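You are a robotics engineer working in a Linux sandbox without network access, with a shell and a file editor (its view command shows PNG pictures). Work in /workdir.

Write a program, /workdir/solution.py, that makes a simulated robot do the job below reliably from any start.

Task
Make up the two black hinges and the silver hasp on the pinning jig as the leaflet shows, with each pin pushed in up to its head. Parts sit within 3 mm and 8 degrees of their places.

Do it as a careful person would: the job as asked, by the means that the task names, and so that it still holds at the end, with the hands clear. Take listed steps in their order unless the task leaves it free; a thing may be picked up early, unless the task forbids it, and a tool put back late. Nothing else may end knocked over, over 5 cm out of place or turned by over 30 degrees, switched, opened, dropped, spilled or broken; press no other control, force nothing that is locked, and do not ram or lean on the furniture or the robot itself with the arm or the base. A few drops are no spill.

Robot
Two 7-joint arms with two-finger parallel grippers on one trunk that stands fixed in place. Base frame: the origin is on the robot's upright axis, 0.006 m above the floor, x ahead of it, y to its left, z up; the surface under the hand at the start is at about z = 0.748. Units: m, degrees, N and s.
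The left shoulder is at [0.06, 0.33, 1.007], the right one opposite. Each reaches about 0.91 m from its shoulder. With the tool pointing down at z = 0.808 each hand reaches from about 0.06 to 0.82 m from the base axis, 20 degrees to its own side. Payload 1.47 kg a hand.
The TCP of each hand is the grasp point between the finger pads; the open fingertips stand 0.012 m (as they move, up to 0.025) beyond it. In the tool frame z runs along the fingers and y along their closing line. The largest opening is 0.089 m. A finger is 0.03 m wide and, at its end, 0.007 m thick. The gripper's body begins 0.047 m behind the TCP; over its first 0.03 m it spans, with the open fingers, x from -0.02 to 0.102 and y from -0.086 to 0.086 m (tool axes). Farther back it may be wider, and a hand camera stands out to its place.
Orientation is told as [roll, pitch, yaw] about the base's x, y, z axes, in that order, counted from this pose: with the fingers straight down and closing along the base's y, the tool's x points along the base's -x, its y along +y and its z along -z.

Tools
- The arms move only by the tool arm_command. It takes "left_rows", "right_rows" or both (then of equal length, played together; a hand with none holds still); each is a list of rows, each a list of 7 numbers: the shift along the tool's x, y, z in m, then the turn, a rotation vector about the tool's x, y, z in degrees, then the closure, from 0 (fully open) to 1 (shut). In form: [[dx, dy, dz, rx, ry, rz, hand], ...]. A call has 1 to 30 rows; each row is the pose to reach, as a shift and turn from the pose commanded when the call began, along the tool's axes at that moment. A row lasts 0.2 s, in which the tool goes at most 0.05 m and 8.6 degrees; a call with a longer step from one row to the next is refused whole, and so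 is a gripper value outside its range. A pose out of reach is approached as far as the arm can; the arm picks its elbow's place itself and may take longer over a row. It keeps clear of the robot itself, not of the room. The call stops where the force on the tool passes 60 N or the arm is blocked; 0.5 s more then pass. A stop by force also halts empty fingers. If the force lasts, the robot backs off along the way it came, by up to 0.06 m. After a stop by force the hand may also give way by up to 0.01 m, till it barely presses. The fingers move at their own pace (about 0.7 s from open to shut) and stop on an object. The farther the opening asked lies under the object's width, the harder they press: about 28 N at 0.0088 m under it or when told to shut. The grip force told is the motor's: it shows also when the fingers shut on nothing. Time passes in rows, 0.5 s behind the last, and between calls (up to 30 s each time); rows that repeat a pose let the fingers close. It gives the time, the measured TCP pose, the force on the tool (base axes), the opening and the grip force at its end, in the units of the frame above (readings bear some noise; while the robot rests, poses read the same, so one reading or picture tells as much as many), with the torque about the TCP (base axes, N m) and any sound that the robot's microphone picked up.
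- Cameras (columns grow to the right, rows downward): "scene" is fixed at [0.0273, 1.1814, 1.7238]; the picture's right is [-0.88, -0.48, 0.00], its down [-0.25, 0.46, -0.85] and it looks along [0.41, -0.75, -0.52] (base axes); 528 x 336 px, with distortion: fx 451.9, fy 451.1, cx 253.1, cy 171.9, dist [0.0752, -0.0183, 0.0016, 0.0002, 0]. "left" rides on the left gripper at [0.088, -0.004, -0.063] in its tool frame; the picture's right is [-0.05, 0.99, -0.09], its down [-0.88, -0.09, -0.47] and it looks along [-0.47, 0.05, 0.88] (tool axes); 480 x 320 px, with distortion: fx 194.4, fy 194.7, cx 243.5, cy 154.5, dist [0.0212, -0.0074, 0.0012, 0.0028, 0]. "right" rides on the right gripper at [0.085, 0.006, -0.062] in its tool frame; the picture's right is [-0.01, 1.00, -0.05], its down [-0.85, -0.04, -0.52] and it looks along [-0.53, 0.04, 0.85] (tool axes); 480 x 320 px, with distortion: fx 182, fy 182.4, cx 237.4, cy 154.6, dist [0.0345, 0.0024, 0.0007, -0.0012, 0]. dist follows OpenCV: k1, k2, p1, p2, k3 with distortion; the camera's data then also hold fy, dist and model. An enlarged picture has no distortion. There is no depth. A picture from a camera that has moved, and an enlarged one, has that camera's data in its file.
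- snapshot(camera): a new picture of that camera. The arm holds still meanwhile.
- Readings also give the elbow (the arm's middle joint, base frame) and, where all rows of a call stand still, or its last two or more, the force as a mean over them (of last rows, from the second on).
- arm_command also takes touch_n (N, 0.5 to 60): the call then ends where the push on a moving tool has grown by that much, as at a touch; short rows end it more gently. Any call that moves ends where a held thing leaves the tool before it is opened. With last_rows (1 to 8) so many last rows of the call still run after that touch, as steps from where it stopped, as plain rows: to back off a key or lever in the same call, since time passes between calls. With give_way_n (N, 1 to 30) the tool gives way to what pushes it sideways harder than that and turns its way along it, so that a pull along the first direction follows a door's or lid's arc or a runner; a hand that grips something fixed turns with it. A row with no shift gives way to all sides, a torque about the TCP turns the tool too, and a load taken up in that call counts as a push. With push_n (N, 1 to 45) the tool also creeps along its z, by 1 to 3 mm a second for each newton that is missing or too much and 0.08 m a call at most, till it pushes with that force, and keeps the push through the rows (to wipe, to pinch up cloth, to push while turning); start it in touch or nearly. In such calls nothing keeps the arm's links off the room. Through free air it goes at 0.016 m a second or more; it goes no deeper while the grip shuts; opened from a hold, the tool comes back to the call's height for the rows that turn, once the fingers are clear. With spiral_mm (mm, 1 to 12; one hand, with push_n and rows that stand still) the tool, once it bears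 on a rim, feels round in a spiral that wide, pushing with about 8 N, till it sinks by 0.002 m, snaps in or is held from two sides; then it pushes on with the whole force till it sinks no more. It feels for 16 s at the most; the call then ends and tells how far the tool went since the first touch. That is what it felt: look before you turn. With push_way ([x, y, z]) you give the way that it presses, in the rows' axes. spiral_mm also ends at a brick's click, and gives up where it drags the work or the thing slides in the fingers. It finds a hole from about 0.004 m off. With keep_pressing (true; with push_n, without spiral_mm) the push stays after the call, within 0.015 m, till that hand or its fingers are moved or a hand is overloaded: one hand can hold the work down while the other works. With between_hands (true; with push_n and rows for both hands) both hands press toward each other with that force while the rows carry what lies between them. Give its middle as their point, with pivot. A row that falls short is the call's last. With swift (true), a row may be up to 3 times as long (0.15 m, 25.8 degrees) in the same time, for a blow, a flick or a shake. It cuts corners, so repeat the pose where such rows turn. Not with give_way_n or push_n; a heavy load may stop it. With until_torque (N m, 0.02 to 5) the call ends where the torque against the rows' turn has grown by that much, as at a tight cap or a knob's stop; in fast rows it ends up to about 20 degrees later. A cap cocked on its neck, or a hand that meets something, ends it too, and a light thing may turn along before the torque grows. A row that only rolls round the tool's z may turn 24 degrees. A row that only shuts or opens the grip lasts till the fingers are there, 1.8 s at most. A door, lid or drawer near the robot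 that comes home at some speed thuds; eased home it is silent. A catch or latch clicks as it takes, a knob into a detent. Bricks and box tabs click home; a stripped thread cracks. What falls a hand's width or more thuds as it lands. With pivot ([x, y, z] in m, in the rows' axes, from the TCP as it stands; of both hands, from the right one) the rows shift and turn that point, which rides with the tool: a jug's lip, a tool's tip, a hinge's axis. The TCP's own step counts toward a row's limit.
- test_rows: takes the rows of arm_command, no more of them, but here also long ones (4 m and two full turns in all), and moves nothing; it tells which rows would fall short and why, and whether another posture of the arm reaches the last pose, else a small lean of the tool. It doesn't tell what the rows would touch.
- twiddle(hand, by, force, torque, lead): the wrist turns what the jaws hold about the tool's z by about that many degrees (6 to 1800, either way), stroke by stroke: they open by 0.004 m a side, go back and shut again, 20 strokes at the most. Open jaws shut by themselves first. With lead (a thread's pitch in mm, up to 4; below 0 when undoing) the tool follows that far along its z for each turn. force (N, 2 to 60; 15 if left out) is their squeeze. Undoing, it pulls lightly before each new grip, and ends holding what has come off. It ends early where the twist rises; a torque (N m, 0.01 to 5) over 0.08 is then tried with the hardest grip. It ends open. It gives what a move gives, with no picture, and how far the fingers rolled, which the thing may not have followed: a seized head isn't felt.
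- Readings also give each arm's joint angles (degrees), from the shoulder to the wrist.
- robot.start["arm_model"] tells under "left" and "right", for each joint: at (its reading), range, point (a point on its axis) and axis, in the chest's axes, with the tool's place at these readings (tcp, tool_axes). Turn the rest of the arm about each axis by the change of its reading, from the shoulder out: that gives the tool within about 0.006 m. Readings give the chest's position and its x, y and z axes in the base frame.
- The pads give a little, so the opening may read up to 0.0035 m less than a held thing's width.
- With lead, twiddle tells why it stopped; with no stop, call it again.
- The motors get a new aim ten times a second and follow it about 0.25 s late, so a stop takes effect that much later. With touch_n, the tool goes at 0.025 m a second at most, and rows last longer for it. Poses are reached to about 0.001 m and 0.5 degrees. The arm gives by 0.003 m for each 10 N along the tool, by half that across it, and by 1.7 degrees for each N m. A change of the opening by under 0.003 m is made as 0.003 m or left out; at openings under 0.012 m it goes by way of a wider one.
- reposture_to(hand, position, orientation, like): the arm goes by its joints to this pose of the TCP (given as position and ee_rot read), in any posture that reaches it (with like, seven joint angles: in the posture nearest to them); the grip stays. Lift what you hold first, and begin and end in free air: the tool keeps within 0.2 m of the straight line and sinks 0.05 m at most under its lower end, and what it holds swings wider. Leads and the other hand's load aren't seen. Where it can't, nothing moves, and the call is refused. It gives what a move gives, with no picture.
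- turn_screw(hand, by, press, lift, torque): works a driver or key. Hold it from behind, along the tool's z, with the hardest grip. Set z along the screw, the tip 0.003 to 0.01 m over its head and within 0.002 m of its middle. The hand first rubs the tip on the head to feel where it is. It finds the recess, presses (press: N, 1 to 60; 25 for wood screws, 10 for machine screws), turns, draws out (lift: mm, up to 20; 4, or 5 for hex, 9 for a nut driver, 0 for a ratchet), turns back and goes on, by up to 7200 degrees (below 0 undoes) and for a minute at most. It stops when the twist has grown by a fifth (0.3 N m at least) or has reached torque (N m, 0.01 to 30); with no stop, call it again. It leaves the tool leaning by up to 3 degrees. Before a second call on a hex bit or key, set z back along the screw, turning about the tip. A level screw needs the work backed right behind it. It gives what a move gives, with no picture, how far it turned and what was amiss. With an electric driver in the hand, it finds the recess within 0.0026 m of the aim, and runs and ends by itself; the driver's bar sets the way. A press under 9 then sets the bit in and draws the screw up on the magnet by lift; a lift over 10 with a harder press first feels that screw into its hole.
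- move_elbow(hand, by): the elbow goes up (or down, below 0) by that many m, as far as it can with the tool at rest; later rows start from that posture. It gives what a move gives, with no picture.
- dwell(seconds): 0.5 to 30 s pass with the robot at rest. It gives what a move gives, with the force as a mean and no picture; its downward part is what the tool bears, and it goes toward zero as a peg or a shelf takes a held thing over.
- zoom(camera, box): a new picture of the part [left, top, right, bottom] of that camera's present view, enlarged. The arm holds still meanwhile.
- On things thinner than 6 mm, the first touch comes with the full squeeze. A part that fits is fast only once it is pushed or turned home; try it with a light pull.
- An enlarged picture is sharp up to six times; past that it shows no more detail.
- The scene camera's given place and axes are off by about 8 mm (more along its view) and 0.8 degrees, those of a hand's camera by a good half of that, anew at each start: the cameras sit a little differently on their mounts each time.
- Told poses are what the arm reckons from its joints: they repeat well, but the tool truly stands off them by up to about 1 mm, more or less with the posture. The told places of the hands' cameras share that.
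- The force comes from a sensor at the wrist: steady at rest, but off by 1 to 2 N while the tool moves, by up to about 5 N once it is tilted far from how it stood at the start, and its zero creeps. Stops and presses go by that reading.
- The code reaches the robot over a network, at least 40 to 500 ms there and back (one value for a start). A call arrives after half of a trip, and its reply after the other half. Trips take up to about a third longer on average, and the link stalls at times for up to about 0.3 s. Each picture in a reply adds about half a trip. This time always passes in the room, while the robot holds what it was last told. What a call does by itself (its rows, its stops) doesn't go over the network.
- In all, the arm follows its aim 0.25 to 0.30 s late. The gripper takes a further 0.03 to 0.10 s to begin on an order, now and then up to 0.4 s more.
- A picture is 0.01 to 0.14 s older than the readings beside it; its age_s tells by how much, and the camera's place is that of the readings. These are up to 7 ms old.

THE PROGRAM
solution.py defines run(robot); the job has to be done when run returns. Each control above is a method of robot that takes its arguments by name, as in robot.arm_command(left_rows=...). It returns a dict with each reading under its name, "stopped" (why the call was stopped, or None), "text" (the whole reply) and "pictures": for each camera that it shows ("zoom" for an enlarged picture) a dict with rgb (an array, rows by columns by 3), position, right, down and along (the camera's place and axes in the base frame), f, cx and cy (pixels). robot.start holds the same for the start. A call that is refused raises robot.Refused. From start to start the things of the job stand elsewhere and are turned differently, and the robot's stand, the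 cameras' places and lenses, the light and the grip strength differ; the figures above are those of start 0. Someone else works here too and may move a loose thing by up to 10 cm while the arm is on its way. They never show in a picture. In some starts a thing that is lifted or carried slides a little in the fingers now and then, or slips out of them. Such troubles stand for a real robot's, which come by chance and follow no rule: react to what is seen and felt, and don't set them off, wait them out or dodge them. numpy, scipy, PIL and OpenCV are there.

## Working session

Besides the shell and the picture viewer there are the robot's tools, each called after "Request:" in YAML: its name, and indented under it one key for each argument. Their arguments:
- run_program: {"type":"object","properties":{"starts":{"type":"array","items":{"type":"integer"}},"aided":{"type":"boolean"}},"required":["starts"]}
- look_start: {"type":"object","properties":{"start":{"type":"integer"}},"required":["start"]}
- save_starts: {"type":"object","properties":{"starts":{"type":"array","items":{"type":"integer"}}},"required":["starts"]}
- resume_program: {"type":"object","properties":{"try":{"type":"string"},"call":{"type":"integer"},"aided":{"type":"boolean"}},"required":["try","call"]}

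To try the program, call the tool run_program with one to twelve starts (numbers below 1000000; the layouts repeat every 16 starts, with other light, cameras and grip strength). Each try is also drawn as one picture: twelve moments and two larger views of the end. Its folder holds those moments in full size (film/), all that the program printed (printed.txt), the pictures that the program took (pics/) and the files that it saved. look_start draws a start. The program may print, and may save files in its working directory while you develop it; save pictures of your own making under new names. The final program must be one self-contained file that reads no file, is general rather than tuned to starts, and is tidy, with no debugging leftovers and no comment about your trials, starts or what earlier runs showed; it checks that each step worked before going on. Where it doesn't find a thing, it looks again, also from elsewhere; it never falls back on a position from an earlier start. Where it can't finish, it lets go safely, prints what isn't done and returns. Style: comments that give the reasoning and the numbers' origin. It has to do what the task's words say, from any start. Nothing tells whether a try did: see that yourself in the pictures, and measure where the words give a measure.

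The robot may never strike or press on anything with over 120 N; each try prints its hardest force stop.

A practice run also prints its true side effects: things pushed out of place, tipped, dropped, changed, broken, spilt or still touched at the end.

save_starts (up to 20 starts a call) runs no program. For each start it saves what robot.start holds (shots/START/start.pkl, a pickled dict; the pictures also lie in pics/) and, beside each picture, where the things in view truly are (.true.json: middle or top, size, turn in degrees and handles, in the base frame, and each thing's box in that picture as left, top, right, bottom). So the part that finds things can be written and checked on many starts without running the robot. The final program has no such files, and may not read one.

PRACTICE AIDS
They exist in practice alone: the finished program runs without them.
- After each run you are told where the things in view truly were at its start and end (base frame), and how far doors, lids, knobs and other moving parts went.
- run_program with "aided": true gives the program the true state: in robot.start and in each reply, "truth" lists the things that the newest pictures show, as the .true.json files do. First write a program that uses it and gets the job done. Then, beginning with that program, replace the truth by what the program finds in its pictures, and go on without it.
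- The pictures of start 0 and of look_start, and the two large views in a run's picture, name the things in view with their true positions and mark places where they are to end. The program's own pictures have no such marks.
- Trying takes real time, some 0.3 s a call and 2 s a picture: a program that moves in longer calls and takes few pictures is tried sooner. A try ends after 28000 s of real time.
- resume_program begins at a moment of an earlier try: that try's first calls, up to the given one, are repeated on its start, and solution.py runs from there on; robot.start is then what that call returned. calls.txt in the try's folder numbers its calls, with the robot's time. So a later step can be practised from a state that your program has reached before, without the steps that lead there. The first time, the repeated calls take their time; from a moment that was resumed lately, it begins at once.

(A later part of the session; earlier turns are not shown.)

```bash
cd /workdir && cat src/p6_job.py | head -520
```

```text
# ---------------------------------------------------------------------------------------------
# The job.
# ---------------------------------------------------------------------------------------------

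# The leaflet's steps, each with the place of the part's origin on the jig.
STEPS = [(STAPLE, (PITCH + SLOT_X, 0.0, -POCKET_DEPTH))]
for _x, _leaves in ((-PITCH, (OUTER, INNER)), (0.0, (OUTER, INNER)), (PITCH, (HASP, STRAP))):
    STEPS += [(leaf, (_x, 0.0, 0.0)) for leaf in _leaves] + [(PIN, (_x, -LEAF_HALF, KNUCKLE))]

# The jig lies too far out for an upright hand, so the fingers lean the way the pins go in and
# close along the jig. Given are the width held and where the pads' lowest corners go. A leaf is
# pinched by a knuckle. That is squeezed out unless the pads reach 2 mm below its axis, and there
# is little more room, so one fingertip is set right down on the plate: lightly on an outer leaf,
# which would tip on its rest. The staple is held by its loop, and a pin by its head, with pad
# to spare behind and below it for when the push makes it slide.
GRIPS = {OUTER: (2 * KNUCKLE, (0.0, -20.0, 2.1)), HASP: (2 * KNUCKLE, (0.0, -20.0, 2.1)),
         INNER: (2 * KNUCKLE, (0.0, -1.5, 1.6)), STRAP: (2 * KNUCKLE, (0.0, -1.5, 1.6)),
         STAPLE: (2 * LOOP_HALF, (0.0, -2.0, 6.5)), PIN: (2 * HEAD_RADIUS, (0.0, -13.5, -4.8))}
LEANS = (25.0, 30.0, 35.0, 40.0)   # with less, the camera nears the leaflet behind the jig
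CLEARANCE = 3.0                    # between each open finger and the part; less than a rest's post
SURE = 0.75                        # the support above which a sighting is hardly ever false
MOST_TROUBLES = 8                  # in a row, before the job is given up
# The front of the gripper's body, from the robot's description, less the opened fingers' links.
PALM = Block([-20.0, 102.0], [-55.0, 55.0], [-47.0]).hull
# A pin on the table lies on the rim of its head and on its shank's end.
PIN_LYING = turn(-np.degrees((HEAD_RADIUS - SHANK_RADIUS) / SHANK_LENGTH) * X)


def held_width(body, width=None):
    """The part's width between the pads: that of its usual grip, unless another is given."""
    return body.size * (GRIPS[body.shape][0] if width is None else width)


def grip_on(body, lean, reverse=False):
    """The tool's pose in the frame of the body that it holds."""
    lowest = np.array([-PAD_HALF, 0.0, fingertip_reach(held_width(body))])
    grip = hand_pose(90.0, lean, body.size * np.array(GRIPS[body.shape][1])) @ shift(-lowest)
    centre = -0.45 * HEAD_LENGTH * body.size * Y * (body.shape is PIN)
    return turn(180 * Z, centre) @ grip if reverse else grip


def pinches(body):
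    """Other ways to hold a part, the surer ones first: (axis closed along, width, place)."""
    shape = body.shape
    extent, plate = np.ptp(shape.hull, axis=0), shape.pieces[0].hull
    if shape is PIN:
        return [(0, 2 * HEAD_RADIUS, -3.0 * Y), (0, 2 * SHANK_RADIUS, 43.0 * Y),
                (1, extent[1], shape.middle), (0, 2 * HEAD_RADIUS, -9.0 * Y)]
    middle = (plate.min(0) + plate.max(0)) / 2
    across = [(1, extent[1], middle + side * 9.0 * X) for side in (-1, 1)]
    along = [(0, extent[0], [shape.middle[0], side * 11.0, middle[2]]) for side in (-1, 1)]
    if shape is STAPLE:
        raised = [(1, 3.0, 20.0 * Z), (0, 2 * LOOP_HALF, 17.0 * Z)]
    else:   # towards either end of the knuckles, as deep as the usual grip goes
        end = max(piece.hull[:, 1].max() for piece in shape.pieces[1:]) - 7.0
        raised = [(0, 2 * KNUCKLE, [0.0, y, 9.0]) for y in (-end, end) if body.tilt < 10]
    return raised + across + along * (shape is not STRAP)   # that is longer than the hand opens


def pinch_on(body, axis, width, place, side, lean):
    """The tool's pose with the place 3 mm inside the pads' lowest corners, and how far these go
    below it: down on what the part lies on, but 7 mm are enough."""
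    closing, point, way = side * body.pose[:3, axis], body.at(place), np.sign(lean)
    depth = min(point[2] - body.corners[:, 2].min() + 1.0, 7.0 * body.size)
    return (shift(point) @ turn(swing(closing * [1, 1, 0], closing))
            @ turn((bearing(closing) + 90) * Z) @ hand_pose(0.0, lean, (-3.0 * way, 0.0, -depth))
            @ shift([way * PAD_HALF, 0.0, -fingertip_reach(width * body.size)])), depth


def fingertip_at(point, way, lean, side):
    """The shut hand, leaning along the way, with the tip of its front finger at the point."""
    return (shift(point) @ turn(lean * np.cross(way, Z)) @ hand_pose(bearing(way) + 90 * side, 0.0)
            @ shift([0, -side * FINGER_THICKNESS, -fingertip_reach(0.0)]))


def lies_well(body):
    """Whether the usual grip will do. A plate that rises from its knuckle leaves no room for it."""
    rise = np.sign(body.shape.middle[0]) * body.pose[2, 0]
    return body.tilt < 55 and (body.shape in (PIN, STAPLE) or rise < 0.15)


def find_slid(body, pictures):
    """A held part that has slid: between flat pads it can shift, swing about their closing line
    and, if it is a leaf, droop about its knuckle."""
    across, closing, along = pictures[0].tool[:3, :3].T
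    pivot = body.at(np.add(GRIPS[body.shape][1], [0.0, 3.0, 3.5]))
    droops = (0.0,) if body.shape in (PIN, STAPLE) else (0.0, 11.0)
    shifts = combined([np.eye(4)], np.outer(spread(7.0, 0.8), across),
                      np.outer(spread(7.0, 1.2), along))
    found, fingers = [], [pictures[0].fingers]
    for droop, swung in itertools.product(droops, spread(32.0, 8.0)):
        change = (turn(swung * closing, pivot)
                  @ turn(droop * np.sign(body.shape.middle[0]) * body.pose[:3, 1], pivot))
        found.append(fit(best_of(body.moved(change), pictures[0], shifts, 1.5), pictures, fingers,
                         tilt=6.0, reach=10.0))
    return fit(max(found, key=lambda body: body.support), pictures, fingers, tilt=6.0)


def among(body, others):
    return any(norm(body.middle - other.middle) < 12 for other in others)


def ways_round(body):
    """The staple is the same both ways round."""
    halves = (0, 180) if body.shape is STAPLE else (0,)
    return [Body(body.shape, body.pose @ turn(half * Z), body.size, body.support)
            for half in halves]


class Job:
    def __init__(self, robot):
        self.robot, self.arms = robot, [Arm(robot, "left"), Arm(robot, "right")]
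        self.high = np.mean([arm.place[2] for arm in self.arms])
        self.jig, self.goals, self.done = None, [], []   # goals: the parts in their places
        self.loose, self.spots = [], []                  # parts seen lying; bare table
        self.lost = []                                   # parts as they were when last known
        self.span = dict.fromkeys(self.arms, 0.0)        # how far the work reaches to each side
        self.troubles, self.dice = 0, np.random.default_rng(0)

    @property
    def size(self):
        return self.jig.size

    @property
    def table(self):
        return self.jig.pose[2, 3] - JIG_HEIGHT * self.size

    @property
    def ahead(self):
        """The way the pins go in, which is also the way the table's sides run."""
        return self.jig.pose[:3, 1]

    def other(self, arm):
        return self.arms[arm is self.arms[0]]

    @property
    def to_do(self):
        return [goal for goal in self.goals if goal not in self.done]

    def leaves_of(self, goal):
        """The two leaves of the joint that the goal belongs to."""
        return [leaf for leaf in self.goals if leaf.shape not in (PIN, STAPLE)
                and abs(leaf.local(goal.pose[:3, 3])[0]) < 1]

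    # --- Getting about ---

    def outward(self, arm, points):
        return arm.side * np.asarray(points) @ np.cross(Z, self.ahead)

    def ease(self, arm, pose, rise=80.0):
        """How well the arm can work at this pose and up to rise above it; below 0 it can't.

        A wall may stand beside the work, so wrist and elbow stay within the span of the parts
        and the shoulders; the elbow may drift out by three quarters of the wrist's lean. Hand
        and wrist also stay 160 mm, two of their widths, short of where the other hand rests,
        and the palm stays above the rests.
        """
        place = pose[:3, 3]
        hand, wrist, elbow, shoulder = self.outward(
            arm, [place, place - WRIST_BACK * pose[:3, 2], arm.elbow_for(pose), arm.shoulder])
        elbow = max(elbow, shoulder + 0.3 * (hand - shoulder) + 0.75 * (wrist - hand))
        room = min(max(self.span[arm], shoulder) + 25 - max(wrist, elbow),
                   min(hand, wrist) - self.outward(arm, self.other(arm).shoulder) - 160)
        slack = min(arm.slack(shift(height * Z) @ pose) for height in (0.0, rise))
        least = min(slack, room, apply(pose, PALM)[:, 2].min() - self.table - 27.0)
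        if least < 0:
            return least
        lean = lean_and_heading(pose)[0]
        awkward = abs(lean @ unit((place - arm.shoulder) * [1, 1, 0])) + abs(norm(lean) - 27.0)
        # After repeated trouble the ranking is shaken, so that other grips and views get a turn.
        luck = self.dice.uniform(0.4, 1.0) if self.troubles > 1 else 1.0
        return luck * min(slack, 40.0) / (1 + awkward / 20)

    def glide(self, arm, goal, opening=None):
        """A long move in free air. The arm picks its elbow's place itself and lets it wander, so
        the way is gone in stretches, and the elbow is put back on top if it leaves the span."""
        pace = 25.0 if arm.load else ROW_MM
        limit = max(self.span[arm], self.outward(arm, arm.shoulder))
        for _ in range(12):
            room = limit - self.outward(arm, arm.elbow)
            if room < -8 and abs(arm.joints[2]) > 10:
                log('   TUCK', arm.name, arm.joints, room)
                arm.reposture(arm.aim, wrist_too=False)
                log('     ->', arm.joints, limit - self.outward(arm, arm.elbow))
            poses, rows = arm.path([goal], pace), int(max(3, (room + 25) / 6))   # 6 mm to a row
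            if len(poses) <= rows:
                break
            arm.go(poses[rows - 1], opening=opening, pace=pace)
        arm.go(goal, opening=opening, pace=pace)

    def travel(self, arm, goal, opening=None):
        """Goes up, across and down, high enough to carry a part over the staple on the jig."""
        self.park(self.other(arm))
        if norm((goal - arm.aim)[:2, 3]) > 15 or norm(turn_between(arm.aim, goal)) > 15:
            cruise = self.table + (JIG_HEIGHT + LOOP_TOP) * self.size + 45
            if arm.twisted and not arm.load:
                self.park(arm)
            if arm.aim[2, 3] < cruise:
                arm.back_off((cruise - arm.aim[2, 3]) * Z, 25.0)
            self.glide(arm, shift(max(cruise - goal[2, 3], 0) * Z) @ goal, opening)
        if norm(goal - arm.aim) > 0.01 or opening not in (None, arm.asked):
            arm.go(goal, opening=opening, pace=15.0)
        log('   at', arm.name, arm.place, arm.joints, arm.elbow)

    def park(self, arm):
        """Takes the hand out of the other's way, to a pose with the elbow on top."""
        place = (arm.shoulder + 520 * self.ahead) * [1, 1, 0] + (self.table + 250) * Z
        if norm(arm.place - place) > 20:
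            rise = place[2] - 70 - arm.place[2]
            if rise > 0:   # an arm that is stretched out or folded up can't rise straight
                homeward = unit((place - arm.place) * [1, 1, 0]) * (arm.slack(arm.pose) < 60)
                arm.play(arm.path([shift(rise * (Z + 0.6 * homeward)) @ arm.aim]))
            arm.reposture(hand_pose(bearing(self.ahead), 20.0, place))

    # --- Looking ---

    def calibrate(self, arm):
        for x, y in ((560, 230), (500, 200), (620, 170)):
            arm.go(hand_pose(0.0, 20.0, (x, y * arm.side, self.high - 60)))
            pictures = []
            for opening in (FULL_OPENING, 55.0, 20.0):
                arm.set_opening(opening)
                tip, half = fingertip_reach(opening), opening / 2 + 16
                box = Block([-24, 26], [-half, half], [tip - 28, tip + 10])
                pictures.append(arm.photograph(apply(arm.pose, box.hull)))
            mount = true_mount(pictures, arm.mount)
            if mount is not None:
                arm.mount = mount
                return
        raise Trouble(f"the {arm.name} camera doesn't show its fingers")

    def survey(self, aside=(0.0, 0.0)):
        """Overlapping pictures of the table. Each is the part of the camera's view that lies
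        beyond the fingers; the outer ones look farther out than the hand goes."""
        pictures = []
        for arm in self.arms:
            for x, y, inner, top in ((665, 100, 80, 75), (650, 275, 45, 75),
                                     (500, 100, 80, 62), (500, 295, 45, 62)):
                place = (x + aside[0], (y + aside[1]) * arm.side, self.high)
                arm.go(hand_pose(0.0, 20.0, place), opening=14.0)
                box = np.array([[inner, -top, 100], [inner - 160, 105 - top, 100]])
                pictures.append(arm.photograph(apply(arm.pose @ arm.mount, box * [arm.side, 1, 1])))
        return pictures

    def see_jig(self, picture, others=(), reach=3.0, tilt=0.4):
        """The jig with all that has been put on it, as this picture has it."""
        pieces = [Shifted(piece, self.jig.local(part.pose[:3, 3]), part.shape.colour == "black")
                  for part in self.done for piece in part.shape.pieces
                  if piece is not PIN.pieces[1]]   # the shank is inside the knuckles
        jig = Body(Shape("jig", "wood", JIG.pieces + pieces), self.jig.pose, self.size)
        jig = search_level(jig, picture, reach, 0.0, others=others)
        jig = fit(jig, [picture], others, height=2.0, tilt=tilt, yaw=0.3, reach=7.0)
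        log('   jig', self.jig.local(jig.pose[:3, 3]), turn_between(self.jig.pose, jig.pose), 'sup %.2f' % jig.support)
        if jig.support < 0.35:
            raise Trouble("the picture doesn't show the jig as it should be")
        return jig

    def register(self, picture, others=(), reach=3.0):
        """Moves the picture's camera so that it sees the jig in its known place. What is measured
        in it afterwards is measured against the jig, free of the arm's and the camera's errors."""
        change = self.jig.pose @ inverse(self.see_jig(picture, others, reach).pose)
        picture.locate(change @ picture.tool, inverse(picture.tool) @ picture.camera)
        return picture

    def measure_jig(self):
        """Both hands touch the jig's top and look at it from there. The touch tells how far the
        camera is from the top, and so the picture tells the kit's size."""
        seen = []
        for arm in self.arms:
            lowest = np.array([-PAD_HALF, 0.0, fingertip_reach(14.0)])
            spots = [self.jig.pose @ hand_pose(90.0, lean, self.size * np.array([x, -17.0, 0.0]))
                     @ shift(-lowest) for x in (-PITCH, 0.0, PITCH) for lean in LEANS]
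            spot = max(spots, key=lambda pose: self.ease(arm, pose))
            if self.ease(arm, spot) < 0:
                continue
            self.travel(arm, shift(14 * Z) @ spot, opening=14.0)
            if not arm.feel(-26 * Z):
                raise Trouble("the jig's top isn't where the pictures put it")
            top = min(apply(arm.pose, lowest + side * 14 * Y)[2] for side in (-1, 1))
            arm.back_off(10 * Z)
            picture = arm.photograph(around(apply(spot, lowest) + 22 * self.ahead, 48))
            jig = self.see_jig(picture, reach=6.0, tilt=0.0)
            scale = (picture.eye[2] - top) / (picture.eye[2] - jig.pose[2, 3])
            seen.append(Body(JIG, shift((scale - 1) * (jig.pose[:3, 3] - picture.eye)) @ jig.pose,
                             scale * jig.size))
            log('size', seen[-1].size, seen[-1].pose[:3, 3], bearing(jig.pose[:3, 0]))
        if not seen:
            raise Trouble("the jig is out of reach")
        heading = bearing(sum(jig.pose[:3, 0] for jig in seen))
        self.jig = Body(JIG, shift(np.mean([jig.pose[:3, 3] for jig in seen], axis=0))
                        @ turn(heading * Z), np.mean([jig.size for jig in seen]))

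    def note(self, found):
        """Takes the sightings in place of older ones of the same things."""
        found = [body for body in found if not among(body, self.done)]
        self.loose = found + [body for body in self.loose
                              if not any(body.overlaps(other) for other in found)]
        self.loose.sort(key=lambda body: -body.support)
        for b in found: log('  part', _b(b))
        sure = np.vstack([body.corners for body in [self.jig, *self.loose]
                          if body is self.jig or body.support > SURE])
        for arm in self.arms:
            self.span[arm] = max(self.span[arm], self.outward(arm, sure).max())

    def prepare(self):
        """Finds the jig and the parts. After trouble it looks from other places."""
        for arm in self.arms:
            if arm.place[2] < self.high - 120:
                arm.back_off(60 * Z - 30 * X, ROW_MM)
            arm.reposture(hand_pose(0.0, 20.0, (600.0, 230.0 * arm.side, self.high)))
        for arm in self.arms:
            self.calibrate(arm)
        pictures = self.survey(bool(self.troubles) * self.dice.uniform(-35.0, 15.0, 2))
        self.jig = find_jig(pictures, table_height(pictures))
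        if self.jig is None:
            raise Trouble("the pictures don't show the jig")
        log('jig', self.jig.pose[:3, 3], self.jig.size, self.jig.support)
        self.measure_jig()
        self.note(find_parts(pictures, self.size, self.table))
        self.spots = [spot for spot in bare_spots(pictures, self.table, 65.0)
                      if not any(body.covers(spot, 85.0) for body in self.loose
                                 if body.shape is not STAPLE)]
        self.goals = [Body(shape, self.jig.pose @ shift(self.size * np.array(place)), self.size)
                      for shape, place in STEPS]

    def view(self, point, distance, arms=None):
        """(ease, arm, pose) for looking down on the point."""
        views = [(arm, arm.viewpoint(point, bearing(point - arm.shoulder), lean, distance))
                 for arm in arms or self.arms for lean in (15.0, 22.0, 30.0, 40.0)]
        return max(((self.ease(*view, rise=0.0), *view) for view in views), key=lambda v: v[0])

    def look_around(self, point, shape):
        """The nearest part of this shape that isn't known yet; None if there is none. The two
        pictures reach farther than the 10 cm by which someone may have moved it."""
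        for distance in (260.0, 210.0, 170.0):
            ease, arm, pose = self.view(point, distance)
            if ease > 0:
                break
        else:
            return None
        beside = max((pose @ shift(aside * Y) for aside in (-70.0, 70.0)),
                     key=lambda other: self.ease(arm, other, rise=0.0))
        pictures = []
        for view in (pose, beside):
            self.travel(arm, view, opening=14.0)
            pictures.append(arm.photograph(around(point, 125.0)))
        for postures in ([np.eye(4)], fallen_postures(shape)):
            found = find_loose(pictures, shape, self.size, self.table, postures)
            log('  found', *[_b(b) for b in found])
            new = [body for body in found if not among(body, self.loose + self.done)
                   and (body.support > 0.8 or len(postures) > 1)]
            self.note(new)
            new = [body for body in new if body.shape is shape]
            if new:
                return min(new, key=lambda body: norm(body.middle - point) - 300 * body.support)
        return None

    def forget(self, body):
        """Strikes the part from those known to lie about; it will be sought from there."""
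        self.loose = [other for other in self.loose if norm(other.middle - body.middle) > 1]
        self.lost = [other for other in self.lost if norm(other.middle - body.middle) > 1] + [body]

    def locate(self, goal):
        """A part for the goal, freshly seen. One that has gone astray is sought first. Then comes
        one that lies in a pin's way, or else the handiest. Last, the whole table is searched."""
        shape = goal.shape
        needed = sum(other.shape is shape for other in self.to_do)
        near = goal.middle
        for _ in range(6):
            noted = [body for body in self.loose if body.shape is shape][:needed]
            astray = [body for body in self.lost if body.shape is shape]
            if not astray and not noted:
                break
            body = astray[-1] if astray else max(noted, key=lambda body: (
                any(self.in_way(body, pin) for pin in self.to_do), self.best_grip(body, goal)[0]))
            self.forget(body)
            found, near = self.look_around(body.middle, shape), body.middle
            self.lost = [other for other in self.lost if other is not body]
            if found:
                return found
        points = level_grid(self.table + 15, 160.0, (380.0, 780.0), (-560.0, 561.0)).reshape(-1, 3)
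        for point in sorted(points, key=lambda point: norm(point - near)):
            found = self.look_around(point, shape)
            if found:
                return found
        raise Trouble(f"no {shape.name} is to be seen")

    def look_at(self, arm, body, reach, yaw):
        picture = arm.photograph(around(body.corners, reach + 6))
        body = fit(search_level(body, picture, reach, yaw, reach / 2), [picture])
        body = unrolled(refit(body, [picture]))
        log('  look', _b(body))
        if body.support < 0.6:
            raise Trouble(f"the {body.shape.name} isn't where it was")
        return body

    # --- Planning ---

    def in_way(self, body, goal):
        """Whether the body stands in the lane that the fingers take to push this pin in."""
        x, y, z = (self.size * goal.local(body.corners)).T
        back = (PIN_LENGTH + HEAD_LENGTH) * self.size + 20
        high = (z > -11.0) & (-back < y) & (y < 0)
        return bool(goal.shape is PIN and high.any()
                    and x[high].min() < PAD_HALF + 3 and x[high].max() > -PAD_HALF - 3)

    def free_spots(self):
        spots = [spot for spot in self.spots
                 if not any(body.covers(spot, 65.0) for body in self.loose)]
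        return spots[::1 + len(spots) // 20]

    def access(self, arm, body, pose, width=None):
        """The ease of taking the part at this pose. It is below 0 if the fingers would meet the
        jig or another part on their way down, or catch under one on their way up."""
        ease = self.ease(arm, pose)
        fingers = Body(finger_shape(held_width(body, width) + 2 * CLEARANCE), pose)
        others = [other for other in self.loose
                  if other.support > SURE and norm(other.middle - body.middle) > 1]
        hemmed = ease > 0 and any(other.covers(body.middle, 90.0) and fingers.is_under(other)
                                  for other in (self.jig, *self.done, *others))
        return -1.0 if hemmed else ease

    def best_grip(self, body, goal):
        """(ease, arm, the body as it is taken, grip) for carrying it straight to its place."""
        options = []
        for arm, lean, turned in itertools.product(self.arms, LEANS, ways_round(body)):
            grip = grip_on(body, lean)
            eases = self.access(arm, body, turned.pose @ grip), self.ease(arm, goal.pose @ grip)
            options.append((min(eases), arm, turned, grip))
        return max(options, key=lambda option: option[0])

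    def best_spot(self, arm, grip, goal):
        """(ease, the part lying there) for putting it down where a hand can take it on from."""
        shape, best = goal.shape, (-np.inf, None)
        lying = shift(self.size * HEAD_RADIUS * Z) @ PIN_LYING if shape is PIN else np.eye(4)
        lying = shift(-self.size * shape.middle * [1, 1, 0]) @ lying
        bodies = [Body(shape, shift(spot) @ turn(yaw * Z) @ lying, self.size, 1.0)
                  for spot in self.free_spots() for yaw in range(0, 360, 15)]
        for ease, body in sorted(((self.ease(arm, body.pose @ grip), body) for body in bodies),
                                 key=lambda option: -option[0]):
            if ease > max(best[0], 0.0) or best[1] is None:
                best = max(best, (min(ease, self.best_grip(body, goal)[0]), body),
                           key=lambda option: option[0])
        return best

    def ways_down(self, arm, body, pose, lean):
        """(merit, pose) for laying down the part taken at this pose. It is turned upright about
        the closing line as far as the hand can lean, and tips the rest of the way by itself."""
        lean += np.clip(swing(body.pose[:3, 2], Z) @ pose[:3, 1], -15.0 - lean, 66.0 - lean)
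        fingers = finger_shape(50.0).hull
        for spot, aside in itertools.product(self.free_spots(), (-75, 0, 75)):
            end = hand_pose(bearing(spot - arm.shoulder) + aside, lean)
            left = body.moved(end @ inverse(pose))
            floor = min(left.corners[:, 2].min(), apply(end, fingers)[:, 2].min())
            end = shift(spot - [*left.middle[:2], floor]) @ end
            ease = self.ease(arm, end)
            if ease > 0:   # one that won't tip upright yet is left crosswise, open from both sides
                yield ease + abs(aside) * (left.tilt > 85) / 5 - 2 * max(left.tilt, 35.0), end

    # --- Handling ---

    def pick(self, arm, body, grip, width=None):
        """Takes the part up, after two looks from ever closer."""
        width = held_width(body, width)
        self.forget(body)
        self.travel(arm, shift(55 * Z) @ body.pose @ grip, opening=width + 2 * CLEARANCE)
        body = self.look_at(arm, body, 12.0, 8.0)
        pose = body.pose @ grip
        up = unit(Z - pose[2, 1] * pose[:3, 1])   # the hand comes down in the plane of its pads
        tips = apply(pose, [[x, 0.0, fingertip_reach(width)] for x in (-PAD_HALF, PAD_HALF)])
        hover = (body.corners @ up).max() - (tips @ up).min() + 4
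        arm.go(shift(hover * up) @ pose)
        body = self.look_at(arm, body, 2.0, 0.0)
        arm.settle(shift(hover * up) @ body.pose @ grip)
        arm.feel(-(hover - 2.5) * up, pace=2.0)
        log('   TOUCHED' * bool(arm.stopped))
        if (arm.pose - body.pose @ grip)[2, 3] > 5.0:
            raise Missed(f"something is in the fingers' way at the {body.shape.name}")
        arm.rest_at(body.pose @ grip)
        log('   grip miss', arm.place - (body.pose @ grip)[:3, 3], arm.force)
        arm.set_opening(0.0)
        log('   gripped', arm.opening, width, arm.force, _STATE['reply'][arm.name + '_grip_force'])
        arm.load, arm.width = body.moved(inverse(arm.pose)), width
        if not width - 2.0 < arm.opening < width + 1.5:
            self.let_go(arm)
            raise Missed(f"the fingers missed the {body.shape.name}")
        self.lost.pop()
        if not self.jig.covers(body.middle, 0.0) and any(map(body.is_under, self.done)):
            self.draw_out(arm, body)
        arm.back_off(20 * Z)

    def draw_out(self, arm, body):
        """Draws a part out from under a pin's head, or a pin out of a knuckle, so that no joint
        is lifted with it. A pin that hangs by its tip is first raised level."""
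        log('  DRAWOUT')
        if body.shape is PIN and body.pose[2, 1] > 0:
            raised = turn(-body.tilt * body.pose[:3, 0], body.at(PIN_LENGTH * Y))
            arm.go(raised @ arm.aim, pace=4.0)
        depth = self.jig.local(body.corners)[:, 1].max() - JIG_Y[0] + HEAD_LENGTH
        arm.back_off(-depth * self.size * self.ahead, pace=4.0)

    def let_go(self, arm):
        arm.set_opening(max(arm.width, arm.opening) + 10.0)
        arm.load = None
        arm.back_off(30 * Z)

    def put_down(self, arm, pose):
        """Lowers the hand to the pose, till it touches, and tells where it left the part."""
        self.travel(arm, shift(25 * Z) @ pose)
        if not arm.feel(-19 * Z, pace=3.0):
            arm.feel(-12 * Z)
        lying = arm.load.moved(arm.pose)
        lying = lying.moved(shift((self.table - lying.corners[:, 2].min()) * Z))
        log('   put down', arm.place - pose[:3, 3], arm.force)
        self.loose.insert(0, lying)
        self.let_go(arm)
        return lying

    def stage(self, body, goal):
        """Lays the part on the table, turned so that one grip serves from there to the jig."""
```

```bash
cd /workdir && sed -n 520,900p src/p6_job.py
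```

```text
        """Lays the part on the table, turned so that one grip serves from there to the jig."""
        options = [(arm, grip_on(body, lean, reverse) @ turn(half * Z))
                   for arm in self.arms for reverse in (False, True)
                   for lean, half in ((15.0, 180), (10.0, 0), (25.0, 0), (40.0, 0))]
        best = (0.0, None)
        for ease, arm, grip in sorted(((self.access(arm, body, body.pose @ grip), arm, grip)
                                       for arm, grip in options), key=lambda option: -option[0]):
            if ease > best[0]:
                onward, lying = self.best_spot(arm, grip, goal)
                best = max(best, (min(ease, onward), arm, grip, lying), key=lambda plan: plan[0])
        if best[1] is None:
            raise Missed(f"the {body.shape.name} is out of reach")
        _, arm, grip, lying = best
        log('  STAGE', best[0], arm.name, lean_and_heading(body.pose @ grip), lying.middle, bearing(lying.pose[:3, 0]))
        self.pick(arm, body, grip)
        return self.put_down(arm, lying.pose @ grip)

    def rescue(self, body):
        """Takes a part that leans, lies on another face or is hemmed in. The pinches are tried in
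        turn, and the part is laid on the bare table."""
        plans = {}
        for (rank, (axis, width, place)), arm, side, lean in itertools.product(
                enumerate(pinches(body)), self.arms, (-1, 1), (-22.0, -5.0, 5.0, 25.0)):
            pose, depth = pinch_on(body, axis, width, place, side, lean)
            ease = self.access(arm, body, pose, width)
            if ease > 0 and abs(pose[2, 1]) < 0.75:
                for merit, end in self.ways_down(arm, body, pose, lean):
                    plans.setdefault((rank, side * lean > 0), []).append(
                        (merit + ease + 2 * depth - 5 * rank, arm, pose, end, width))
        best = [max(alike, key=lambda plan: plan[0]) for alike in plans.values()]
        for _, arm, pose, end, width in sorted(best, key=lambda plan: -plan[0]):
            log('  RESCUE', arm.name, width, body.local(apply(pose, [0, 0, 24])), lean_and_heading(pose), lean_and_heading(end), body.tilt, body.moved(end @ inverse(pose)).tilt)
            with contextlib.suppress(Missed):
                self.pick(arm, body, inverse(body.pose) @ pose, width)
                self.forget(self.put_down(arm, end))
                return
        self.drag(body)

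    def drag(self, body):
        """Slides a part that no pinch gets at towards the robot, under the shut fingers' tips."""
        plans = []
        for arm, lean, side, aside, beyond in itertools.product(
                self.arms, (5.0, 15.0, 25.0, 35.0), (-1, 1), (0, -12, 12), (10, 3, -4)):
            point = body.middle + self.jig.pose[:3, :3] @ [aside, beyond, 0]
            pose = fingertip_at(point, self.ahead, lean, side)
            ease = self.access(arm, body, pose, 0.0)
            if ease > 0:
                plans.append((ease + 2 * beyond - 2 * abs(aside) - lean, arm, pose))
        if not plans:
            raise Trouble(f"the fingers can't get at the {body.shape.name}")
        _, arm, pose = max(plans, key=lambda plan: plan[0])
        log('  DRAG', arm.name, lean_and_heading(pose), self.jig.local(apply(pose, [0, 0, 24])), self.jig.local(body.middle))
        self.forget(body)
        self.travel(arm, shift(35 * Z) @ pose, opening=0.0)
        if arm.feel(-48 * Z, pace=2.0):
            arm.play([shift(-Z) @ arm.aim] * 2)   # presses with 3 N
            arm.feel(-25 * self.ahead, force=8.0, pace=3.0)
        arm.back_off(30 * Z)

    def fetch(self, goal):
        """Takes up a part for the goal with a grip that serves at the jig. Tells the arm."""
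        for _ in range(4):
            body = self.locate(goal)
            if lies_well(body):
                try:
                    if self.best_grip(body, goal)[0] < 2 + 2 * self.troubles:
                        body = self.stage(body, goal)
                    _, arm, body, grip = self.best_grip(body, goal)
                    log('  carry', _, arm.name, lean_and_heading(body.pose @ grip))
                    self.pick(arm, body, grip)
                    arm.check_grip()
                    return arm
                except Missed:
                    log('  MISSED', sys.exc_info()[1])
                    body = self.locate(goal)
            self.rescue(body)
        raise Trouble(f"the {goal.shape.name} won't lie so that it can be taken")

    # --- At the jig ---

    def watch(self, arm, goal):
        """Brings the other hand to where it sees a pin from the side, since the working hand's
        camera looks down on it and can't tell its height well. Tells whether it got there."""
        watcher = self.other(arm)
        aside = watcher.side * np.cross(Z, self.ahead)
        for distances, rolls in (((240.0, 280.0, 330.0), (15.0, 25.0)), ((205.0,), (0.0, 10.0))):
            views = [shift(goal.pose[:3, 3] + far * aside - back * self.ahead + 130 * Z)
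                     @ turn(-roll * watcher.side * self.ahead)
                     @ hand_pose(bearing(self.ahead), 20.0)
                     for far in distances for back in (70.0, 110.0) for roll in rolls]
            view = max(views, key=lambda pose: self.ease(watcher, pose, rise=0.0))
            if self.ease(watcher, view, rise=0.0) > 0:
                if norm(watcher.aim - view) > 0.01:
                    watcher.go(view)
                return True
        log('   UNWATCHED')
        return False

    def jig_pictures(self, arm, region, hiding, watched):
        """Pictures of the region by this hand, and by the other if it watches, set on the jig."""
        pictures = [self.register(arm.photograph(around(region, 16)), hiding)]
        if watched:
            side = self.other(arm).photograph(around(region, 22))
            pictures.append(self.register(side, [*hiding, pictures[0].fingers], reach=8.0))
        return pictures

    def see_load(self, arm, goal, watched):
        """Where the held part is against the jig."""
        arm.check_grip()
        body = arm.load.moved(arm.pose)
        pictures = self.jig_pictures(arm, np.vstack([body.corners, goal.corners]), [body], watched)
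        body, fingers = arm.load.moved(pictures[0].tool), [pictures[0].fingers]
        if watched:
            seen = fit(fit(body, pictures, fingers, tilt=8.0, reach=12.0), pictures, fingers,
                       tilt=8.0)
        else:
            seen = refit(body, pictures)
        if seen.support < 0.8:
            slid = find_slid(body, pictures)
            log('  SLID?', _b(seen), _b(slid))
            seen = slid if slid.support > seen.support + 0.1 else seen
        log('  held', _b(seen), 'slid', body.local(seen.middle) - body.shape.middle, turn_between(body.pose, seen.pose) @ body.pose[:3, :3], arm.opening)
        if seen.support < 0.55:
            raise Trouble(f"the {body.shape.name} has shifted in the fingers")
        arm.load = unrolled(seen).moved(inverse(pictures[0].tool))
        return unrolled(seen)

    def line_up(self, arm, target, goal, watched=False):
        """Brings the held part to the target. Tells where it is then, in the tool's frame."""
        for _ in range(4):
            seen = self.see_load(arm, goal, watched)
            held = seen.moved(inverse(arm.pose))
            pose = target.pose @ inverse(held.pose)
            lean, roll = np.degrees(np.arcsin([pose[:3, 2] @ self.ahead, abs(pose[2, 1])]))
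            if not LEANS[0] - 10 < lean < LEANS[-1] + 12 or roll > 12 or arm.slack(pose) < -5:
                raise Trouble(f"the {goal.shape.name} has turned too far in the fingers")
            arm.settle(pose)
            if np.linalg.norm(seen.corners - target.corners, axis=1).max() < 3.0:
                break
        return held

    def seat(self, arm, goal):
        """Lowers a leaf over its pegs, or the staple into its pocket. The arm isn't as exact as
        the pocket and the strap's slot are tight, so where the part stops short it is moved round
        in a small circle under a light push."""
        rim = {STRAP: LOOP_TOP - POCKET_DEPTH, STAPLE: POCKET_DEPTH}.get(goal.shape, PEG_HEIGHT)
        above = goal.moved(shift((rim * self.size + 4) * Z))
        self.travel(arm, shift(8 * Z) @ above.pose @ inverse(arm.load.pose))
        held = self.line_up(arm, above, goal)
        press = 2.2 if goal.shape is STAPLE else 0.7   # 3 N to the mm; more would pry a leaf loose

        def height():
            return held.moved(arm.pose).pose[2, 3] - goal.pose[2, 3]

        for radius in (0.8, 1.3, 1.8, 2.4):
            arm.feel(-(height() + 3.0) * Z, pace=1.2)
            log('   seat', goal.local(held.moved(arm.pose).pose[:3, 3]), arm.force)
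            if height() < 1.2 or not arm.holds:
                break
            pressed = shift(-press * Z) @ arm.aim
            arm.play([shift(apply(turn(angle * Z), radius * X)) @ pressed
                      for angle in range(0, 400, 30)] + [shift(0.7 * Z) @ pressed])
        if height() > 5.0:
            raise Trouble(f"the {goal.shape.name} doesn't go down into its place")
        self.lost.append(goal)
        self.let_go(arm)
        arm.back_off(-35 * self.ahead, ROW_MM)

    def check(self, arm, goals):
        """Looks whether these parts sit in their places, and ticks their steps off or back on."""
        picture = arm.photograph(around(np.vstack([goal.corners for goal in goals]), 18))
        self.register(picture, [goal for goal in goals if goal not in self.done])
        for goal in goals:
            body = refit(goal, [picture], {*self.done, *goals} - {goal})
            log('  placed', _b(body), goal.local(body.pose[:3, 3]), turn_between(goal.pose, body.pose))
            # A little within the task's 3 mm and 8 degrees.
            self.tick(goal, body.support > 0.55 and norm(body.middle - goal.middle) < 2.2
                      and norm(turn_between(body.pose, goal.pose)) < 6.0)

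    def tick(self, goal, in_place):
        if goal in self.done and not in_place:
            self.done.remove(goal)
            self.lost.append(goal)
        elif goal not in self.done and in_place:
            self.done.append(goal)
            self.lost = [body for body in self.lost if body.shape is not goal.shape]

    def start_pin(self, arm, goal):
        """Sets the pin into the first knuckle. Its friction builds up over the first 9 mm and may
        be more than the pads can pass on, so they push only until they slide. One that goes
        easily would slide out again, so it goes on as far as the pads stay clear of the jig."""
        lead = 5.0
        ready = goal.moved(shift(-(PIN_LENGTH * self.size + lead) * self.ahead))
        self.travel(arm, shift(8 * Z - 3 * self.ahead) @ ready.pose @ inverse(arm.load.pose))
        watched = self.watch(arm, goal)
        for _ in range(3):
            start = ready.pose @ inverse(self.line_up(arm, ready, goal, watched).pose)
            depth, most = -lead, 0.0
            for gone, push in arm.pushing(start, self.ahead):
                if push < most - 4.0:
                    break
                depth, most = gone - lead, max(most, push)
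                enough = self.size * (14.0 if most > 4.0 else 27.0)
                if depth > enough or push > (9.0 if depth < 1.9 else 30.0):
                    break
            arm.relax()
            if depth > 3.0 or not arm.holds:
                self.lost.append(ready.moved(shift(-20 * Z)))   # where it would fall
                self.let_go(arm)
                return
            arm.go(start, pace=3.0)   # it has met the knuckle's face
        raise Trouble("the pin doesn't go into the knuckle")

    def see_pin(self, arm, goal, watched):
        """The pin as it sticks in the joint, and the gap between its head and the knuckle. It is
        loose in the bore, and droops by up to 20 degrees while only its tip is in."""
        length, leaves = PIN_LENGTH * self.size, self.leaves_of(goal)
        region = np.vstack([goal.corners, goal.corners - (length - 8) * self.ahead])
        pictures = self.jig_pictures(arm, region, [goal], watched)
        hiding = [*leaves, pictures[0].fingers]
        shifts = combined([np.eye(4)], np.outer(spread(2.5, 0.5), self.ahead),
                          np.outer(spread(2.0, 0.5), goal.pose[:3, 0]))
        free = dict(height=1.0, tilt=5.0) if watched else dict(height=0.0)
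        found = []
        for gap, droop in itertools.product(np.arange(0.0, length, 4.0), (0.0, 7.0, 14.0, 21.0)):
            if not droop or (watched and gap > length - 20):
                pin = goal.moved(turn(droop * goal.pose[:3, 0], goal.pose[:3, 3])
                                 @ shift(-gap * self.ahead))
                pin = best_of(pin, pictures[0], shifts, 1.0, hiding)
                found.append(fit(pin, pictures, hiding, yaw=2.0, reach=7.0, **free))
        # Of a pin that is nearly home little is seen, and so little may match by chance.
        pin = max(found, key=lambda p: p.support + 0.1 * norm(p.middle - goal.middle) / length)
        outer = fit(leaves[0], pictures[:1], [leaves[1], pin], height=0.0)   # its pegs leave play
        mouth = (outer if outer.support > 0.5 else leaves[0]).at([0.0, -LEAF_HALF, KNUCKLE])
        log('  gap %.2f' % ((mouth - pin.pose[:3, 3]) @ self.ahead), 'jig %.2f leaf %.2f' % ((goal.middle - pin.middle) @ self.ahead, outer.support), _b(pin))
        return pin, (mouth - pin.pose[:3, 3]) @ self.ahead

    def push_home(self, pin, goal, limit):
        """Pushes on the end of the pin's head with the tip of a shut finger, which can't slip, and
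        lifts the head level as soon as it bears. The hand is as upright as its reach allows, so
        that the other finger's tip stays above the rests. Tells the arm."""
        end, home = (body.at([0.0, -HEAD_LENGTH, 0.3]) for body in (pin, goal))
        gap, plans = (home - end) @ self.ahead, []
        for arm, lean, side in itertools.product(self.arms, range(10, 41, 5), (-1, 1)):
            pose = fingertip_at(end - 4 * self.ahead, self.ahead, lean, side)
            # The arm gives by 0.7 mm for each N, so it has to aim that far beyond.
            ease = self.ease(arm, shift((gap + 4 + 0.7 * limit) * self.ahead) @ pose, rise=30.0)
            plans.append((ease - 2 * lean if ease > 3 else ease - 100, arm, pose))
        _, arm, start = max(plans, key=lambda plan: plan[0])
        log('  PUSH', arm.name, lean_and_heading(start))
        self.travel(arm, shift(20 * Z) @ start, opening=0.0)
        if not arm.feel(-20 * Z, pace=2.5):
            arm.settle(start)
        above = arm.place[2] - start[2, 3] + 0.5 * bool(arm.stopped)
        if above > 3.5:
            raise Missed("something lies behind the pin's head")
        for gone, push in arm.pushing(shift(above * Z) @ start, self.ahead,
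                                      home - end - gap * self.ahead - above * Z):
            if push > limit or gone > gap + 13:
                break
        arm.relax()
        arm.back_off(-5 * self.ahead)
        return arm

    def finish_pin(self, arm, goal):
        """Pushes a started pin in up to its head, harder each time that a look shows a gap."""
        far_out = True
        for limit in (30.0, 38.0, 46.0, 52.0, None):
            pin, gap = self.see_pin(arm, goal, far_out and self.watch(arm, goal))
            if not far_out and (pin.support < 0.7 or gap > 0.6 * PIN_LENGTH * self.size):
                pin, gap = self.see_pin(arm, goal, self.watch(arm, goal))
            if pin.support < 0.6 or gap < 0.6:   # the gap is measured to about 0.3 mm
                self.tick(goal, pin.support >= 0.6)
                return
            if limit:
                arm, far_out = self.look_down(goal, self.push_home(pin, goal, limit)), False
        raise Trouble("the pin doesn't go in up to its head")

    def look_down(self, goal, arm=None):
        """Takes a hand, this one if it can, to where it sees the goal's place. Tells the arm."""
        point = goal.pose[:3, 3] - 10 * self.ahead
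        view = self.view(point, 150.0, arm and [arm])
        _, arm, pose = view if view[0] > 0 else self.view(point, 150.0)
        self.travel(arm, pose, opening=20.0)
        return arm

    # --- The steps ---

    def inspect(self, arm, goal):
        """Sees whether the step is done, and whether the joint's other parts still sit."""
        if goal.shape is PIN:
            self.finish_pin(arm, goal)
            arm = min(self.arms, key=lambda arm: norm(arm.place - goal.middle))
        goals = [leaf for leaf in self.leaves_of(goal) if leaf in self.done or leaf is goal]
        self.check(arm, goals or [goal])

    def clear_way(self, goal):
        """Moves parts out of a pin's lane, but for one pin: that one will be used."""
        bodies = [body for body in self.loose if body.support > SURE and self.in_way(body, goal)]
        pins = [body for body in bodies if body.shape is PIN]
        for body in bodies:
            later = [other for other in self.to_do if other.shape is body.shape]
            if later and body not in pins[:1]:
                log('  CLEAR', _b(body))
                try:
                    self.stage(body, later[-1])
                except Missed:
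                    self.rescue(body)

    def free_hands(self):
        """After trouble: lays down what a hand still holds, and notes where one has lost a part."""
        for arm in self.arms:
            if arm.load and arm.holds:
                goal = next(goal for goal in self.to_do if goal.shape is arm.load.shape)
                for grip in (inverse(arm.load.pose), grip_on(arm.load, LEANS[0])):
                    ease, lying = self.best_spot(arm, grip, goal)
                    if ease > 0:   # else it has turned too far to be laid down level
                        break
                if lying is None:
                    raise Trouble("there is no bare spot on the table")
                self.forget(self.put_down(arm, lying.pose @ grip))
            elif arm.load:
                body = arm.load.moved(arm.pose)
                self.lost.append(body.moved(shift((self.table + 15 - body.middle[2]) * Z)))
                self.let_go(arm)

    def step(self):
        """Does the first step that is still to be done."""
        goal = self.to_do[0]
        log('STEP', self.goals.index(goal), goal.shape.name, _save(self))
        self.free_hands()
        if any(body.shape is goal.shape and goal.covers(body.middle, 45.0) for body in self.lost):
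            with contextlib.suppress(Missed):   # a pin that can't be pushed is taken out again
                self.inspect(self.look_down(goal), goal)
            if self.to_do[:1] != [goal]:        # it has got there after all
                return
        pins = [part for part in self.done if part.shape is PIN]
        if any(goal in self.leaves_of(pin) for pin in pins):   # carried, it would hang folded
            raise Trouble("a pinned joint has left its place")
        self.clear_way(goal)
        arm = self.fetch(goal)
        (self.start_pin if goal.shape is PIN else self.seat)(arm, goal)
        self.inspect(arm, goal)
        if goal not in self.done:
            raise Trouble(f"the {goal.shape.name} doesn't sit in its place")
        if not self.to_do:   # a last look at the earlier joints: something may have fallen on them
            for pin in pins[::-1]:
                self.check(self.look_down(pin), self.leaves_of(pin))

    def work(self):
        """Goes through the steps, trying again after trouble. Tells why it gave up, if it did."""
        most = -1
        while not self.goals or self.to_do:
            try:
                self.step() if self.goals else self.prepare()
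                why = "parts keep leaving their places"
            except (Trouble, self.robot.Refused) as trouble:
                why = str(trouble)
                log('TROUBLE', why)
            progress = len(self.done) if self.goals else -1
            self.troubles, most = 0 if progress > most else self.troubles + 1, max(most, progress)
            if self.troubles >= MOST_TROUBLES:
                return why
        return None

    def withdraw(self):
        """Lays down what is still held, and takes both hands clear of the work."""
        if self.jig is None:
            return
        for _ in range(3):
            try:
                self.free_hands()
                for arm in sorted(self.arms, key=lambda arm: -arm.place[2]):
                    self.park(arm)
                return
            except (Trouble, self.robot.Refused) as trouble:
                why = str(trouble)
        print(f"The hands couldn't be taken clear, because {why}.")
```

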